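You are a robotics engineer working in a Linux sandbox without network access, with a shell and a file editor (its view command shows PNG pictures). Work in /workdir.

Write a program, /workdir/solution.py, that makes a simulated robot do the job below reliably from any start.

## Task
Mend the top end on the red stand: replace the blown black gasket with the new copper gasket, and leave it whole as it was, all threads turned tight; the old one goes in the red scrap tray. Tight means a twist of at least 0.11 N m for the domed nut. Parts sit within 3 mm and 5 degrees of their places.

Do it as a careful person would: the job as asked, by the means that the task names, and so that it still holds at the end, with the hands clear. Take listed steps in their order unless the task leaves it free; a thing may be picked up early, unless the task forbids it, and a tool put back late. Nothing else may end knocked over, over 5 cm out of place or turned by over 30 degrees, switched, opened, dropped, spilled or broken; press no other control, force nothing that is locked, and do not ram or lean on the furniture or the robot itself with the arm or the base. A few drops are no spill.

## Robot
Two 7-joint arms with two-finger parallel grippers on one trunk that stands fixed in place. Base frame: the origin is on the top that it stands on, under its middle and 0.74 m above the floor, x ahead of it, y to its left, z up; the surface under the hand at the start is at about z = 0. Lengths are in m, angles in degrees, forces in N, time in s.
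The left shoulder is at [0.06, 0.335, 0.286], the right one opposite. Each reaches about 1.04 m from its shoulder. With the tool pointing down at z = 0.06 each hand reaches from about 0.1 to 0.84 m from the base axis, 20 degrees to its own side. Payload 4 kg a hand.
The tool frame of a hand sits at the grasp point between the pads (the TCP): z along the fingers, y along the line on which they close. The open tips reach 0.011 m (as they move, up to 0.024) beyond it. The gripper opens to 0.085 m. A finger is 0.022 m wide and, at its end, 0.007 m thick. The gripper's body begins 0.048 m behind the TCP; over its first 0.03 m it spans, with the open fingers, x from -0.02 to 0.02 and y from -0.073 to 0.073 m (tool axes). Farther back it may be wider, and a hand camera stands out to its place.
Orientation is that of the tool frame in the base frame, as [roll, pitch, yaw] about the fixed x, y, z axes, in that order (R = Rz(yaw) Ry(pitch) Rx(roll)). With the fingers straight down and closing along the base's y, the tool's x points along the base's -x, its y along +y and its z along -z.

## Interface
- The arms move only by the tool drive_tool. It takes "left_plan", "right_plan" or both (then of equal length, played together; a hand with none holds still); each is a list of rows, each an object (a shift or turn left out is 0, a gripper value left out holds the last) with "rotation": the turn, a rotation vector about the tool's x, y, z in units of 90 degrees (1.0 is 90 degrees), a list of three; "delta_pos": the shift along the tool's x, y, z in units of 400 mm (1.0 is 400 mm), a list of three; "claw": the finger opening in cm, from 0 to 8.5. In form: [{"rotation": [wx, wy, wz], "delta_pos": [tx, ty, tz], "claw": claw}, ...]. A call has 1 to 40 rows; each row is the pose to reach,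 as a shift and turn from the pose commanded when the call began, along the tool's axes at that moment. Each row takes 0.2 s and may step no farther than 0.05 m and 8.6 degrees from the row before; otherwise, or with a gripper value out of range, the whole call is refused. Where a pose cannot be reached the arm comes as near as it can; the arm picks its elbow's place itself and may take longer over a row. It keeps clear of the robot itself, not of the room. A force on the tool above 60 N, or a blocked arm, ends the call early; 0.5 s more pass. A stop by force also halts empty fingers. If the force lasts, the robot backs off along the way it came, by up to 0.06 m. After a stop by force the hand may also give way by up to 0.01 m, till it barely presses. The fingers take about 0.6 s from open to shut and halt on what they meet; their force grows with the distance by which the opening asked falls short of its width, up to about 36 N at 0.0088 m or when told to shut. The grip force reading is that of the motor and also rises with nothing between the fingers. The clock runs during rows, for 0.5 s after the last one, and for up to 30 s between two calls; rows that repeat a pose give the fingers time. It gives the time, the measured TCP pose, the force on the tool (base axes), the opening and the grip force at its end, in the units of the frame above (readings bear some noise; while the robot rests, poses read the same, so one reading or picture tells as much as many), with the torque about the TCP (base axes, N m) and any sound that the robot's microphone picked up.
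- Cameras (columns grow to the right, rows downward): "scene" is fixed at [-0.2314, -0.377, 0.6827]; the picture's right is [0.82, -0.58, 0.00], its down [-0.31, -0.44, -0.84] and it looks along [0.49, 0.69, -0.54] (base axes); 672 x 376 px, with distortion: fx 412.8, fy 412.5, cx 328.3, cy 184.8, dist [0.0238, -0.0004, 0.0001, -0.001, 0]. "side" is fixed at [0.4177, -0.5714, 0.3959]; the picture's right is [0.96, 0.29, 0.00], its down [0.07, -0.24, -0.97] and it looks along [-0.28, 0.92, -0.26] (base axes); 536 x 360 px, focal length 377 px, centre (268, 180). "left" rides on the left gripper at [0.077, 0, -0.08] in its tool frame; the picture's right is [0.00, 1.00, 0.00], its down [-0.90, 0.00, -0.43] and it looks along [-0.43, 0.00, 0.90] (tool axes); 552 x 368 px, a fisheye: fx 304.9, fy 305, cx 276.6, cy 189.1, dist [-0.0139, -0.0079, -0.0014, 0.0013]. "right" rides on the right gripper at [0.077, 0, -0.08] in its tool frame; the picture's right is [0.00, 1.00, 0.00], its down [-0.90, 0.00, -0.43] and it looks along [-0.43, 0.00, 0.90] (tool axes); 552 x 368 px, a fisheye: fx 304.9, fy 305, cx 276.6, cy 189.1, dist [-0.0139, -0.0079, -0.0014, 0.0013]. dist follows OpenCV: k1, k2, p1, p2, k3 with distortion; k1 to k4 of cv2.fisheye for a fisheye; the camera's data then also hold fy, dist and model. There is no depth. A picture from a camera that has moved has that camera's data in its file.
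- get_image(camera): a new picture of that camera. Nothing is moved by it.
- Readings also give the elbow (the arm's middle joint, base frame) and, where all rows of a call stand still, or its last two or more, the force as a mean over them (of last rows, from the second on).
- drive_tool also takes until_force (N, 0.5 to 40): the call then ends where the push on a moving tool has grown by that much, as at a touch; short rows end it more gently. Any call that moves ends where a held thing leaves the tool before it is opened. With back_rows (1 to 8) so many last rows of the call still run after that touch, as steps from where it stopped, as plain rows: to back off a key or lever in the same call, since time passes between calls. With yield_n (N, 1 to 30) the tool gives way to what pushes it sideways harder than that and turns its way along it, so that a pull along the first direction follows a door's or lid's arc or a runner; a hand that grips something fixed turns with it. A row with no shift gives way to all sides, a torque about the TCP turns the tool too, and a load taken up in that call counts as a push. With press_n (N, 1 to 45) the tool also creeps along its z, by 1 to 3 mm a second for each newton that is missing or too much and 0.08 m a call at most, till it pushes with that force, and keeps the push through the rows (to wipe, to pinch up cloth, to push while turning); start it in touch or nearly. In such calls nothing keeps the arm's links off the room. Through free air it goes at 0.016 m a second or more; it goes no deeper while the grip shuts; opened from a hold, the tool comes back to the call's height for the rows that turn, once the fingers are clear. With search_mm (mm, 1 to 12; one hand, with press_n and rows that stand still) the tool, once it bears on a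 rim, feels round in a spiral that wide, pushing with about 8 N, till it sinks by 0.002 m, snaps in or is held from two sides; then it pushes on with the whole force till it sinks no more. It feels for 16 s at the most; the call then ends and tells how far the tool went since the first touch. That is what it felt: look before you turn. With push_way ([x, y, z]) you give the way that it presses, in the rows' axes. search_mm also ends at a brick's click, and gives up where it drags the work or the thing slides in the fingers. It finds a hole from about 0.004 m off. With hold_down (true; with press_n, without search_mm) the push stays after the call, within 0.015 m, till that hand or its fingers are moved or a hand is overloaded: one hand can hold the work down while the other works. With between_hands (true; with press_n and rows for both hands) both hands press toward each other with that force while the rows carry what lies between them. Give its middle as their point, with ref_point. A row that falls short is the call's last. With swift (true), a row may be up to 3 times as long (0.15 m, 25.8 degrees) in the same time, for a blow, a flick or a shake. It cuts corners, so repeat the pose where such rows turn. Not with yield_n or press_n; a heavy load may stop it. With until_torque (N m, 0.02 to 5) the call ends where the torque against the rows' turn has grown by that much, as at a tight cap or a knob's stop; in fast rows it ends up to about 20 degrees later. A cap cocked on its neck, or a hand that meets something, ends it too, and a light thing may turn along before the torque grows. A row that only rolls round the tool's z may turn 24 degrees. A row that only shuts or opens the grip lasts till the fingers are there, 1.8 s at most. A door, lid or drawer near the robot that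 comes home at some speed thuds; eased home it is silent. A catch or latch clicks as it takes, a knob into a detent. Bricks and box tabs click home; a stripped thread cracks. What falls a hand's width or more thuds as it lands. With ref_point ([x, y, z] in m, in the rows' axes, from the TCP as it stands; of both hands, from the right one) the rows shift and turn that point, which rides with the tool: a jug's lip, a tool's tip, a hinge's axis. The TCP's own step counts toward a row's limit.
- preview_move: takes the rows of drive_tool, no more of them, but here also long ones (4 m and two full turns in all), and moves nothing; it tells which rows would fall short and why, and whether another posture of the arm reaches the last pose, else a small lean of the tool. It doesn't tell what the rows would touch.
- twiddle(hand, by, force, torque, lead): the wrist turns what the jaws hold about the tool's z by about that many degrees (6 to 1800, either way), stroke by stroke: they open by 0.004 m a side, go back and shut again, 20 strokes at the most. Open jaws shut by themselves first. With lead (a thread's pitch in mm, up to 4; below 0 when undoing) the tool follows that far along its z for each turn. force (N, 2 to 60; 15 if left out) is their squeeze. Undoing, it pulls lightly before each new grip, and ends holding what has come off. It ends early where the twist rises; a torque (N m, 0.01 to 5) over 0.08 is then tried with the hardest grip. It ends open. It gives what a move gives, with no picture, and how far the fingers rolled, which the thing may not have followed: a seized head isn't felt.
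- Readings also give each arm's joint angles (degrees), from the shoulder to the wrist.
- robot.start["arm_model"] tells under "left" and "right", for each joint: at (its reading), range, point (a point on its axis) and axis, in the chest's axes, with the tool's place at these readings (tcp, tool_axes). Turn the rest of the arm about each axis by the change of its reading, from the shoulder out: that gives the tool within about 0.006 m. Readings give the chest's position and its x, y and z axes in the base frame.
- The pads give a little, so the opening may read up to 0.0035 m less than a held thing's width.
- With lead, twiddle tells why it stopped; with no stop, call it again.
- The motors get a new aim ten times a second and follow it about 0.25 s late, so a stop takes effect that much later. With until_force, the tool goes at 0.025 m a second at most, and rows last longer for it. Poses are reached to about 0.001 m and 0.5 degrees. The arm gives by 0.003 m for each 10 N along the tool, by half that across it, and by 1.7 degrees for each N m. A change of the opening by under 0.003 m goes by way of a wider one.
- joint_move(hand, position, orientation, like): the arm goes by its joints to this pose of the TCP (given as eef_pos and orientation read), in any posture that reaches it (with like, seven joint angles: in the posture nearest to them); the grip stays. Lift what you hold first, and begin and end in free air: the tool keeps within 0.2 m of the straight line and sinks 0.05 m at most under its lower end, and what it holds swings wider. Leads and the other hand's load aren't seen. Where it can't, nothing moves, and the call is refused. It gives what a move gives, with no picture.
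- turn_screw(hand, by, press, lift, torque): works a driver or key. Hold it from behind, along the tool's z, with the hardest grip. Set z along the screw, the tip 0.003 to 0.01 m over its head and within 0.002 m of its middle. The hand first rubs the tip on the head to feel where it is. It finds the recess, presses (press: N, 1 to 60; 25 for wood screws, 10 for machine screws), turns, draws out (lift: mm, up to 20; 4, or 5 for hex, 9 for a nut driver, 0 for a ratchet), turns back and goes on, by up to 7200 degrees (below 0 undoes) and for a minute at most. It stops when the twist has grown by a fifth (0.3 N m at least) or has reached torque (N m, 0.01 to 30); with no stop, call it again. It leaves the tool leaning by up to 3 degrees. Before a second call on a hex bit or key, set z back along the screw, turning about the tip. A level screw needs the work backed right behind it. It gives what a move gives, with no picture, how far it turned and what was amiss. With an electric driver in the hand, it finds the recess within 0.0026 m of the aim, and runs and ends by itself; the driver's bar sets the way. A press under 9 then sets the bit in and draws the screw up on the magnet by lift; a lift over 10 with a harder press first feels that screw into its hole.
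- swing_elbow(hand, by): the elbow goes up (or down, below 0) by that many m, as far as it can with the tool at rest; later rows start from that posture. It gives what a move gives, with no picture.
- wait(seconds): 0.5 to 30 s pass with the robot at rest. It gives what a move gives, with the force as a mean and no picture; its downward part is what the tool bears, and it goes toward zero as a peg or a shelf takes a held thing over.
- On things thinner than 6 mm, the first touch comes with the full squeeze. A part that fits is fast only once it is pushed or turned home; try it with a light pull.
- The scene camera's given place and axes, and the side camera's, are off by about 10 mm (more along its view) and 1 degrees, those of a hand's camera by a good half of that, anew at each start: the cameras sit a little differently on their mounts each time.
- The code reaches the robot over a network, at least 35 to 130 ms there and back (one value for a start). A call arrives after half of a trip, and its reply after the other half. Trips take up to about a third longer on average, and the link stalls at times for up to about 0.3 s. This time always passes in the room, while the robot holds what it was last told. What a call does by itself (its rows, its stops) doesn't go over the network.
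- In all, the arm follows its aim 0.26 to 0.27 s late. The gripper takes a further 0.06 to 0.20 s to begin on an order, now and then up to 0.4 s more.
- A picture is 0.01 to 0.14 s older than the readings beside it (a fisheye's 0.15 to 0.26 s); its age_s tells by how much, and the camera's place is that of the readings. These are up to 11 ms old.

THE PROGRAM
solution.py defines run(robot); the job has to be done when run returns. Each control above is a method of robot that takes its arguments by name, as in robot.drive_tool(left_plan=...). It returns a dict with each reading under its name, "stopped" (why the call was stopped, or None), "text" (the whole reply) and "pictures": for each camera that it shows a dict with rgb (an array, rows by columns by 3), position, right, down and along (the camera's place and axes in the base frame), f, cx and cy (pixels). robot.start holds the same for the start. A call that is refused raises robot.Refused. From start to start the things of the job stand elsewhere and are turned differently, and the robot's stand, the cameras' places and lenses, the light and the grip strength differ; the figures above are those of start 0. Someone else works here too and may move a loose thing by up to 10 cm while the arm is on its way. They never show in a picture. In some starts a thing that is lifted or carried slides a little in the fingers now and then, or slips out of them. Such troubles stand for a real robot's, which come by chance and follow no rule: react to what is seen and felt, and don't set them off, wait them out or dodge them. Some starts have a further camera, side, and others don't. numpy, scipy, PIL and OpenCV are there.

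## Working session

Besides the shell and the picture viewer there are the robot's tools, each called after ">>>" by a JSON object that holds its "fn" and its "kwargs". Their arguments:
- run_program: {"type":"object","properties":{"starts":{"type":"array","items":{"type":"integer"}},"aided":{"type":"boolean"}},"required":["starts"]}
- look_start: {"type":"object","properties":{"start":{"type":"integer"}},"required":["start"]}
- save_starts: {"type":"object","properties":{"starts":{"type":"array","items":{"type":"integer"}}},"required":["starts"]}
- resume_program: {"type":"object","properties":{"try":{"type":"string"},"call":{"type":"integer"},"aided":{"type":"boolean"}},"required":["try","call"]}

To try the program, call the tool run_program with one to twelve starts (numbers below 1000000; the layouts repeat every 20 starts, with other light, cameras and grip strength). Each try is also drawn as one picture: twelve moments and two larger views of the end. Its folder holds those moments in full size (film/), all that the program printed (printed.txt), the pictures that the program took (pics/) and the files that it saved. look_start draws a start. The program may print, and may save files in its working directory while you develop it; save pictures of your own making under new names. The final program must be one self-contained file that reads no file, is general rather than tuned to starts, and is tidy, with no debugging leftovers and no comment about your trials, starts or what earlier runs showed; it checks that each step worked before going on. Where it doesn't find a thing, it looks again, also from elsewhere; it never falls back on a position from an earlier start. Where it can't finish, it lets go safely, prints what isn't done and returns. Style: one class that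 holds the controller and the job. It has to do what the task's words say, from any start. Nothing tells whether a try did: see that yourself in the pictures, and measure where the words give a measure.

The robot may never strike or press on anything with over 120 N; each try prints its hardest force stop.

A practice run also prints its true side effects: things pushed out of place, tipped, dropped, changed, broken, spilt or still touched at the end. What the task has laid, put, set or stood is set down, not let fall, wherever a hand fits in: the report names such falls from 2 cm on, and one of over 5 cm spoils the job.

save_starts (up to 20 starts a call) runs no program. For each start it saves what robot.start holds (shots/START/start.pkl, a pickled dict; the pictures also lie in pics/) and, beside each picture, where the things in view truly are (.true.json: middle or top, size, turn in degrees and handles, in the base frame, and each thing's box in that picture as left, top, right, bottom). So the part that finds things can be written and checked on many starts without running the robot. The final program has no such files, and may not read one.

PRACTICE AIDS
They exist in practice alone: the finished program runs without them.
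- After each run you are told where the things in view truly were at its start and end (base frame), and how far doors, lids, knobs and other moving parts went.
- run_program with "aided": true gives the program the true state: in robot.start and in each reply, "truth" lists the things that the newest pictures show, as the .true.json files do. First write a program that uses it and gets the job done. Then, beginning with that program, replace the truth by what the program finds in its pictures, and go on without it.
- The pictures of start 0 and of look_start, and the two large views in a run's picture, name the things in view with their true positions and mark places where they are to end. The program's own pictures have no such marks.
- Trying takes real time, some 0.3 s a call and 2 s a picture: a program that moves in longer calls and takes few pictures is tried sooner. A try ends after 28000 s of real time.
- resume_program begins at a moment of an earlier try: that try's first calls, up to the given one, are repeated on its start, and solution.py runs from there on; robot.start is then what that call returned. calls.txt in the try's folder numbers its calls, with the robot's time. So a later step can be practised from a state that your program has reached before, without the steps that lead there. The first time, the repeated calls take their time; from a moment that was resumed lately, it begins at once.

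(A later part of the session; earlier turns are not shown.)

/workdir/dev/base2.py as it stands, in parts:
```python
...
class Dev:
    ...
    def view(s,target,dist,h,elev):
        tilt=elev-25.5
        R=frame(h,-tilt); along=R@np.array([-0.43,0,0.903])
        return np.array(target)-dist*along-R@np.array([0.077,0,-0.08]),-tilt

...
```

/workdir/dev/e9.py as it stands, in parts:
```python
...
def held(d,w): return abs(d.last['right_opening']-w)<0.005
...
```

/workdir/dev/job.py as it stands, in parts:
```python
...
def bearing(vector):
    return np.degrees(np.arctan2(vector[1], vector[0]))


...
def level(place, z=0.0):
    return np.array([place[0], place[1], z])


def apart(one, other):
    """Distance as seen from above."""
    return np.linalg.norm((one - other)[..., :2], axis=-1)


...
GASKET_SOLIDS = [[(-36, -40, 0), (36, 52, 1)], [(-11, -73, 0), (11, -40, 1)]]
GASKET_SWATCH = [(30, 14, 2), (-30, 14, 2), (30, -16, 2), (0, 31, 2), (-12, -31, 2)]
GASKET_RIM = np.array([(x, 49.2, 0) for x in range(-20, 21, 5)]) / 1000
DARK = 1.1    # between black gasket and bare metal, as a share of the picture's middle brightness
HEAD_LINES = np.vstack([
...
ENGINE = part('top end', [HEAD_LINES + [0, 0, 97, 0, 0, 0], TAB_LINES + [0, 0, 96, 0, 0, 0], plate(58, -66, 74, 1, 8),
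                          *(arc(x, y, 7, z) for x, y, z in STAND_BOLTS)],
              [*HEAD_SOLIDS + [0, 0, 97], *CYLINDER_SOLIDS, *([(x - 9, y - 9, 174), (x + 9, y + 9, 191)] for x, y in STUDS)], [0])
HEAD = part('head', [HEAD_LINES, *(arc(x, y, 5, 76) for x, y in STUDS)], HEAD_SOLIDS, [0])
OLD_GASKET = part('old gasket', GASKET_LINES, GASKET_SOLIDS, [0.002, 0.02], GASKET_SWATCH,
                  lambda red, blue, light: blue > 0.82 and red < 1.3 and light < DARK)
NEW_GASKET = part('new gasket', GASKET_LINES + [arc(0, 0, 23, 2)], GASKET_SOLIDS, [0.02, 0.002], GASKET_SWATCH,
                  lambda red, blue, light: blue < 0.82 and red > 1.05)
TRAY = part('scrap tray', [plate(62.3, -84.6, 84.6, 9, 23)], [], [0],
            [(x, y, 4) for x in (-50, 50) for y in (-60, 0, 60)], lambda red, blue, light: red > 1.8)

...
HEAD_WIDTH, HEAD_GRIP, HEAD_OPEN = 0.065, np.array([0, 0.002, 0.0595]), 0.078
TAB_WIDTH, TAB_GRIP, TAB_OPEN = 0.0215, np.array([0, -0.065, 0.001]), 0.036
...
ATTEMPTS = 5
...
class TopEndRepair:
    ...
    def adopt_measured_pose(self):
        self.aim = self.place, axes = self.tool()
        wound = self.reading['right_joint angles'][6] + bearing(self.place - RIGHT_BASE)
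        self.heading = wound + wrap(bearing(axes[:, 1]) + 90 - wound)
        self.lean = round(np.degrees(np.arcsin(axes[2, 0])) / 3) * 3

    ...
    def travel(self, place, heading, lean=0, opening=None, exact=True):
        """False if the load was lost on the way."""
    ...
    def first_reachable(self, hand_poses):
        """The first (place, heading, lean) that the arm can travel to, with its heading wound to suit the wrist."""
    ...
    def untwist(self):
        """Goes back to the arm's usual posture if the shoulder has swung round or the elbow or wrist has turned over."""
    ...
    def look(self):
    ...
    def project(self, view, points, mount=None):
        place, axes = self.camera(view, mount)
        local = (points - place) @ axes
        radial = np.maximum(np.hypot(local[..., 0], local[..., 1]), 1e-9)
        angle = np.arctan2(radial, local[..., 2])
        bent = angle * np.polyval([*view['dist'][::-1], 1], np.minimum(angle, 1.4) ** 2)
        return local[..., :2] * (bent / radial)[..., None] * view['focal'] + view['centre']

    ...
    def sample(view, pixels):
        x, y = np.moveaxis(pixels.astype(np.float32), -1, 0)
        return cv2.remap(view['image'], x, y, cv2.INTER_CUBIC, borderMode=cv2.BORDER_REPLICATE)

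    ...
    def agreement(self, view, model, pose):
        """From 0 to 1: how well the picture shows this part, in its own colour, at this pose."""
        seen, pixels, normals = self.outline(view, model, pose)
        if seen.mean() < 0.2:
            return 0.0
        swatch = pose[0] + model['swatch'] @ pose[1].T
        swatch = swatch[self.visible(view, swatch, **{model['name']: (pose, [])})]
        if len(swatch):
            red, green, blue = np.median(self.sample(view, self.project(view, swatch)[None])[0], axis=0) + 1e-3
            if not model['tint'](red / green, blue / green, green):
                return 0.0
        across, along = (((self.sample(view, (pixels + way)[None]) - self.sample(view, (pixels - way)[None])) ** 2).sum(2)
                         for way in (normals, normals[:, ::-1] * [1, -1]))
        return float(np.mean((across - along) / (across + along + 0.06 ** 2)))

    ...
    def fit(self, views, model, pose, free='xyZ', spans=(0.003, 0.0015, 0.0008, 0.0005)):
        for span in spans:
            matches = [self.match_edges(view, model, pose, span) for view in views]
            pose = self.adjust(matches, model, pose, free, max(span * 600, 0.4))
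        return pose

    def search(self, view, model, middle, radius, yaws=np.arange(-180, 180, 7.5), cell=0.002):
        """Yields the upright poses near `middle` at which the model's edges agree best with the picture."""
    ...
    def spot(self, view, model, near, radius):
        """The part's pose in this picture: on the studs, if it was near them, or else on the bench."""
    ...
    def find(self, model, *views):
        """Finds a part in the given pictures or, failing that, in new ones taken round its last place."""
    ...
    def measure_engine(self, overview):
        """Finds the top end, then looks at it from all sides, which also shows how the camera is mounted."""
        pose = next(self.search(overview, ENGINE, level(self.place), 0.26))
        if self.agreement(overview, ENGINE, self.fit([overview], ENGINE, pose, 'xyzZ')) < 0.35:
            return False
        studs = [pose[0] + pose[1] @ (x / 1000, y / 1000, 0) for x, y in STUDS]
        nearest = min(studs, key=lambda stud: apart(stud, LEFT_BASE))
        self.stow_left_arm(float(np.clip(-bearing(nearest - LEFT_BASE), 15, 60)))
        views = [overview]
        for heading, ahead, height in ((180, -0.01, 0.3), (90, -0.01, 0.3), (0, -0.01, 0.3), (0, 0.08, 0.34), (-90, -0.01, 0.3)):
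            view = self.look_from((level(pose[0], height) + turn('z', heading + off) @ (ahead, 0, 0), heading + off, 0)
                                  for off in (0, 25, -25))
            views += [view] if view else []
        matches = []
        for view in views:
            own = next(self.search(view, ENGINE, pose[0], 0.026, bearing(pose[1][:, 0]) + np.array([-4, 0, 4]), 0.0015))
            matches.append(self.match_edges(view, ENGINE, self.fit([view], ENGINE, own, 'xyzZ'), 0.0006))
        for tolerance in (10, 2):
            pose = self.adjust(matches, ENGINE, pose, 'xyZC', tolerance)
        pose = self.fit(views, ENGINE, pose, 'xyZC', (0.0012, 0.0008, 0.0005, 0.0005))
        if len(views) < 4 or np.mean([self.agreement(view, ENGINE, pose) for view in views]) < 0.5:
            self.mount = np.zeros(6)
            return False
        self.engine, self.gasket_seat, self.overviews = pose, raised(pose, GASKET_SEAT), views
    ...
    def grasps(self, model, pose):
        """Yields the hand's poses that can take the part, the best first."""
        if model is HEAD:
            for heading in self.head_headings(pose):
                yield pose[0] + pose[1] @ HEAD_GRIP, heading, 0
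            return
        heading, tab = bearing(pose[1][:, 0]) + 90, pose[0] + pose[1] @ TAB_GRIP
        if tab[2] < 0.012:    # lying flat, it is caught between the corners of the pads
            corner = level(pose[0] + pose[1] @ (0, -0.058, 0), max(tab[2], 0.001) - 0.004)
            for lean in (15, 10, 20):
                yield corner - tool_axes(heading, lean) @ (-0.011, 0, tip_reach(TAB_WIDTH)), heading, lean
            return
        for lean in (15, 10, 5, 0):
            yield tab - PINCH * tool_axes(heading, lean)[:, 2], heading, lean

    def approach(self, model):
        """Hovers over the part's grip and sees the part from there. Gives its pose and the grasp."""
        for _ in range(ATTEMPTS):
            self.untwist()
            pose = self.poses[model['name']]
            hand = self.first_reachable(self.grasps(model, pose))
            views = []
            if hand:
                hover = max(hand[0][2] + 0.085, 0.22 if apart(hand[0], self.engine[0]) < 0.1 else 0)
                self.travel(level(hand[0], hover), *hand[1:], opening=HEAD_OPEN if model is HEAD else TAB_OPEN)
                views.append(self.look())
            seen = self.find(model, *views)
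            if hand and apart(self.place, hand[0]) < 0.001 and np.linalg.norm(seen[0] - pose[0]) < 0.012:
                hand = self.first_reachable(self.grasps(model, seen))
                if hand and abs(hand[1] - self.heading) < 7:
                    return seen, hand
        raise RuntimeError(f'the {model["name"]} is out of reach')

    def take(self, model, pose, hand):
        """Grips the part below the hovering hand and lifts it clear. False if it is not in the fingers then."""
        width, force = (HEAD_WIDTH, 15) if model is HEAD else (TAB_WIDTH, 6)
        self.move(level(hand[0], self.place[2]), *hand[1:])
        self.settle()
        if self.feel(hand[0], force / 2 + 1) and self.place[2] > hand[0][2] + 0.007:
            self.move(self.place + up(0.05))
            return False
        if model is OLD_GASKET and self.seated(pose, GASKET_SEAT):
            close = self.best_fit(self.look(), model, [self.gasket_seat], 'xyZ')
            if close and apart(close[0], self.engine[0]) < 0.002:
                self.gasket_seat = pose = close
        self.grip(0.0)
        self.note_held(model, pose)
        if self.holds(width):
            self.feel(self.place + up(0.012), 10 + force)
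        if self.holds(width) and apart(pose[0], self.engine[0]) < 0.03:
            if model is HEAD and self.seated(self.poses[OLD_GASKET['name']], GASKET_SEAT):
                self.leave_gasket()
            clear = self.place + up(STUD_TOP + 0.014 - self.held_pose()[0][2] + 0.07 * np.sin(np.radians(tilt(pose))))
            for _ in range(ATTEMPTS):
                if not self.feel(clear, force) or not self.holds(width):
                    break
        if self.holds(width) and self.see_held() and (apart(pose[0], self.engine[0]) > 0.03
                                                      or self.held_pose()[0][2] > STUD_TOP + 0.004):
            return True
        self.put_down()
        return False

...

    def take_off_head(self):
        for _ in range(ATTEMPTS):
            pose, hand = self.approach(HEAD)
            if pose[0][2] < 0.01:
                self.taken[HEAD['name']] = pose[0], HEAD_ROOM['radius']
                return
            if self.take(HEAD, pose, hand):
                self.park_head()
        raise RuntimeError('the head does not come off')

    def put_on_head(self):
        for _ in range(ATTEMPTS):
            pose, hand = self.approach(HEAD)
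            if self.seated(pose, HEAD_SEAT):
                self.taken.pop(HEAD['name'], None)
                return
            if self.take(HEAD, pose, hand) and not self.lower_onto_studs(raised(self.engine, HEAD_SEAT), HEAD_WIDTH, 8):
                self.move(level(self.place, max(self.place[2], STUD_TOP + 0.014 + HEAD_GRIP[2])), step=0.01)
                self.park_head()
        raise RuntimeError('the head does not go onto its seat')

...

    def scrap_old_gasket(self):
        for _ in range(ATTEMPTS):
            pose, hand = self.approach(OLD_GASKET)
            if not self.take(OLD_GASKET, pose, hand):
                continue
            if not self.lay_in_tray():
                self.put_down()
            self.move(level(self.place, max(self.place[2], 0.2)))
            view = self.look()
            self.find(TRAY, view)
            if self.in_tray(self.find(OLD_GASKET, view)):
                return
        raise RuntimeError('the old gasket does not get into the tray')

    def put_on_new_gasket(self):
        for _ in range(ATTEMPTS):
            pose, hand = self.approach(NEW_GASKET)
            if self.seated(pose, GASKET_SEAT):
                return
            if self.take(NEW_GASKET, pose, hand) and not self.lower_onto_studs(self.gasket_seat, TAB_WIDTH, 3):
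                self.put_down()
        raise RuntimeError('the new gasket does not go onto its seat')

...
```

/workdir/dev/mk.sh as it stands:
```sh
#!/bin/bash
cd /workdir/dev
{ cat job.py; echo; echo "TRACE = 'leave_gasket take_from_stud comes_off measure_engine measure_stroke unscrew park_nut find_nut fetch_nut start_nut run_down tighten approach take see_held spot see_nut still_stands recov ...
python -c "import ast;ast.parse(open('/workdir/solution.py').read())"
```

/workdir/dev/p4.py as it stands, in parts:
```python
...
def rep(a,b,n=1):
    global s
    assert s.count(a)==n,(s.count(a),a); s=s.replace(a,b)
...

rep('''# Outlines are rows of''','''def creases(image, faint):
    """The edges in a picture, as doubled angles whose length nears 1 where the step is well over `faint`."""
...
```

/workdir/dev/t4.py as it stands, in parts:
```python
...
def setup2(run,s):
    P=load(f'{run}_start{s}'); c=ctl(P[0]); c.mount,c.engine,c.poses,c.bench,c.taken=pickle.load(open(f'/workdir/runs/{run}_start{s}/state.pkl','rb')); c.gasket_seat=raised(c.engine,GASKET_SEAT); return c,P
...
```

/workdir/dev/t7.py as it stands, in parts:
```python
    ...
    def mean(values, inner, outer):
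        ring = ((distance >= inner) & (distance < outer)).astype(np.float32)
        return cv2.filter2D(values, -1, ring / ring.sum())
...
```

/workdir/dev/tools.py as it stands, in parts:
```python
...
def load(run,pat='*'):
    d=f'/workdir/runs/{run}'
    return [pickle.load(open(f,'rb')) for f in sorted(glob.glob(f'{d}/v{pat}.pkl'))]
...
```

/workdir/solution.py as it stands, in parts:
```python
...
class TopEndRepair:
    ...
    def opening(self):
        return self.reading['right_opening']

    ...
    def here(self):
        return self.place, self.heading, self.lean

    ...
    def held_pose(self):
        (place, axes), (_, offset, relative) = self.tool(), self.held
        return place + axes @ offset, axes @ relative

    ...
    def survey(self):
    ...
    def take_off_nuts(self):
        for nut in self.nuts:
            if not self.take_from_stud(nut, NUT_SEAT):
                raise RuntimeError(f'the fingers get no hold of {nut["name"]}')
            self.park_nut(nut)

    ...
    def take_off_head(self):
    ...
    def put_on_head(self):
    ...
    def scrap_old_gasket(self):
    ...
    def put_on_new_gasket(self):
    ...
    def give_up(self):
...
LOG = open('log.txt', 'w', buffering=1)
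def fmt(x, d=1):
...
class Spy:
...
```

```bash
cd /workdir/dev; cat > p11.py <<'EOF'
exec(open('p4.py').read().split("rep('''# Outlines")[0])
rep('''GASKET_SWATCH = [(30, 14, 2), (-30, 14, 2), (30, -16, 2), (0, 31, 2), (-12, -31, 2)]
''','''GASKET_SWATCH = [(0, 31, 2), (30, -16, 2), (29, 0, 2), (-32, -36, 2),
                 *((side * x, y, 2) for x, y in ((30, 14), (12, -31), (31, 43), (13, 28)) for side in (-1, 1))]
''')
rep("DARK = 1.1 ","DARK = 0.95 ")
rep("lambda red, blue, light: blue > 0.82 and red < 1.3 and light < DARK)","lambda red, blue, light: np.mean((blue > 0.82) & (red < 1.3) & (light < DARK)) > 0.45)")
rep("lambda red, blue, light: blue < 0.82 and red > 1.05)","lambda red, blue, light: np.mean((blue < 0.82) & (red > 1.05)) > 0.1)    # most of it may glare")
rep("lambda red, blue, light: red > 1.8)","lambda red, blue, light: np.median(red) > 1.8)")
rep('''        if len(swatch):
            red, green, blue = np.median(self.sample(view, self.project(view, swatch)[None])[0], axis=0) + 1e-3
''','''        if len(swatch) and not (self.held and self.held[0] is model):
            red, green, blue = np.maximum(self.sample(view, self.project(view, swatch)[None])[0].T, 1e-3)
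''')
rep('''        pose = next(self.search(overview, ENGINE, level(self.place), 0.26))
        if self.agreement(overview, ENGINE, self.fit([overview], ENGINE, pose, 'xyzZ')) < 0.35:
            return False
''','''        yaws = np.array([-4, 0, 4])
        guesses = [next(self.search(overview, ENGINE, place, 0.016, bearing(axes[:, 0]) + side + yaws))
                   for place, axes in self.search(overview, ENGINE, level(self.place), 0.26) for side in (0, 180)]
        merits = [self.agreement(overview, ENGINE, self.fit([overview], ENGINE, guess, 'xyzZ')) for guess in guesses]
        if max(merits) < 0.35:
            return False
        pose = guesses[np.argmax(merits)]
''')
rep("bearing(pose[1][:, 0]) + np.array([-4, 0, 4]), 0.0015))","bearing(pose[1][:, 0]) + yaws, 0.0015))")
rep("max(tab[2], 0.001) - 0.004)","np.clip(tab[2], 0.002, 0.004) - 0.007)")
rep('''        for _ in range(ATTEMPTS):
            self.untwist()
            pose = self.poses[model['name']]
            hand = self.first_reachable(self.grasps(model, pose))
            views = []
            if hand:
                hover = max(hand[0][2] + 0.085, 0.22 if apart(hand[0], self.engine[0]) < 0.1 else 0)
                self.travel(level(hand[0], hover), *hand[1:], opening=HEAD_OPEN if model is HEAD else TAB_OPEN)
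                views.append(self.look())
            seen = self.find(model, *views)
            if hand and apart(self.place, hand[0]) < 0.001 and np.linalg.norm(seen[0] - pose[0]) < 0.012:
                hand = self.first_reachable(self.grasps(model, seen))
                if hand and abs(hand[1] - self.heading) < 7:
                    return seen, hand
        raise RuntimeError(f'the {model["name"]} is out of reach')
''','''        seen_from_afar = False
        for _ in range(ATTEMPTS):
            self.untwist()
            pose = self.poses[model['name']]
            hand = self.first_reachable(self.grasps(model, pose))
            if hand:
                hover = max(hand[0][2] + 0.085, 0.22 if apart(hand[0], self.engine[0]) < 0.1 else 0)
                self.travel(level(hand[0], hover), *hand[1:], opening=HEAD_OPEN if model is HEAD else TAB_OPEN)
                if seen_from_afar:
                    return pose, hand
            seen = self.find(model, *([self.look()] if hand else []))
            if hand and np.linalg.norm(seen[0] - pose[0]) < 0.012:
                seen_from_afar = apart(self.place, hand[0]) > 0.001
                hand = not seen_from_afar and self.first_reachable(self.grasps(model, seen))
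                if hand and abs(hand[1] - self.heading) < 7:
                    return seen, hand
        raise RuntimeError(f'the {model["name"]} is out of reach')
''')
rep('''"""Hovers over the part's grip and sees the part from there. Gives its pose and the grasp."""''','''"""Hovers over the part's grip, having seen the part from there or else from afar. Gives its pose and the grasp."""''')
rep('''        width, force = (HEAD_WIDTH, 15) if model is HEAD else (TAB_WIDTH, 6)
''','''        width, force, leeway = (HEAD_WIDTH, 15, 0.007) if model is HEAD else (TAB_WIDTH, 6, 0.012)
''')
rep("self.place[2] > hand[0][2] + 0.007:","self.place[2] > hand[0][2] + leeway:")
for name in ('take_off_head','put_on_head','scrap_old_gasket','put_on_new_gasket'):
    rep(f'''    def {name}(self):
        for _ in range(ATTEMPTS):''',f'''    def {name}(self):
        for _ in range(2 * ATTEMPTS):''')
open('job.py','w').write(s)
EOF
python p11.py; cat > t32.py <<'EOF'
from t4 import *
import time
for d in sorted(glob.glob('/workdir/runs/02[0123]_start*')+glob.glob('/workdir/runs/018_start*')):
    run,s=os.path.basename(d).split('_start')
    try:
        P=load(f'{run}_start{s}','000'); c=ctl(P[0]); E=pickle.load(open(d+'/state.pkl','rb'))[1]
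    except Exception as e: continue
    v=view(c,P[0]); c.adopt_measured_pose(); t=time.time()
    yaws = np.array([-4, 0, 4])
    G=[next(c.search(v, ENGINE, place, 0.016, bearing(axes[:, 0]) + side + yaws)) for place, axes in c.search(v, ENGINE, level(c.place), 0.26) for side in (0, 180)]
    M=[c.agreement(v, ENGINE, c.fit([v], ENGINE, g, 'xyzZ')) for g in G]
    ok=[apart(g[0],E[0])<0.025 and abs(bearing(g[1][:,0]))<10 for g in G]
    print(f'{s}:{max([m for m,o in zip(M,ok) if o],default=0):.2f}/{max(m for m,o in zip(M,ok) if not o):.2f}',end=' ')
print(time.time()-t)
c,P=setup2('023',133)
for k in (22,24): print(c.spot(view(c,P[k]),NEW_GASKET,np.array([0.4051,-0.0705,0.022]),0.03)[0])
EOF
python t32.py
```

```text
100:0.82/0.64 102:0.81/0.68 103:0.72/0.57 105:0.84/0.67 106:0.84/0.49 107:0.81/0.62 108:0.83/0.68 109:0.75/0.54 111:0.76/0.62 112:0.77/0.55 116:0.80/0.68 117:0.81/0.59 100:0.82/0.65 103:0.71/0.56 105:0.84/0.67 106:0.85/0.49 107:0.81/0.60 108:0.83/0.70 111:0.76/0.60 112:0.77/0.58 116:0.80/0.68 117:0.81/0.59 39:0.76/0.62 60:0.81/0.67 100:0.81/0.64 103:0.72/0.57 105:0.84/0.67 106:0.85/0.48 107:0.82/0.61 108:0.83/0.68 111:0.75/0.60 112:0.77/0.56 116:0.78/0.66 117:0.81/0.61 120:0.83/0.69 121:0.74/0.57 122:0.84/0.65 123:0.75/0.55 124:0.76/0.57 125:0.84/0.65 126:0.85/0.65 127:0.78/0.60 128:0.82/0.69 129:0.72/0.53 130:0.70/0.54 131:0.78/0.55 132:0.78/0.58 133:0.70/0.54 134:0.79/0.57 135:0.77/0.58 136:0.84/0.68 137:0.77/0.57 138:0.79/0.58 139:0.73/0.59 140:0.81/0.63 146:0.82/0.63 147:0.76/0.57 148:0.82/0.69 2.5984957218170166
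[ 0.40702979 -0.07147743  0.02039782]
[ 0.40686531 -0.07196154  0.02057893]
```

```bash
cd /workdir/dev; cat > x6.py <<'EOF'

class Dropper(TopEndRepair):
    drops, rng = {}, None
    def drive(self, way, **options):
        name = self.held[0]['name'] if self.held else None
        if name and not options and len(way) > 8 and self.drops.get(name, 0) > 0 and self.rng.random() < (0.5 if name == 'old gasket' else 1):
            k = int(self.rng.integers(2, len(way) - 1)); self.drops[name] -= 1; wide = self.opening() + 0.012
            super().drive(way[:k] + [(*w[:3], wide) for w in way[k:k + 2]])
            print('DROP', name, k, len(way), fmt(self.held_pose()), 'engine', fmt(self.engine[0]), file=LOG)
            super().drive([(*self.here(), 0.0)] * 3)
            return False
        return super().drive(way, **options)
def run(robot):
    spy = Spy(robot); c = Dropper(spy); c.rng = np.random.default_rng(int(robot.start['pictures']['right']['rgb'].sum()) % 100000)
    try:
        c.survey(); c.take_off_nuts(); c.take_off_head()
        c.drops = {'old gasket': 2}; c.scrap_old_gasket(); print('old ok', c.drops)
        c.drops = {'new gasket': 2}; c.put_on_new_gasket(); print('new ok')
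        c.drops = {'head': 2}; c.put_on_head(); print('head ok')
    except Exception as e:
        print(repr(e)); print('FAIL', repr(e), file=LOG); print(traceback.format_exc(), file=LOG); c.give_up()
EOF
./mk.sh right_nut stand_nut; timeout 500 python mock2.py 1 17,900 2>&1 | tail -2 | cut -c1-100; cat x6.py >> ../solution.py
```

```text
The top end is mended.
17 857 271 300 [('nut drop', np.float64(0.0)), ('nut drop', np.float64(0.0)), ('nut drop', np.float6
```

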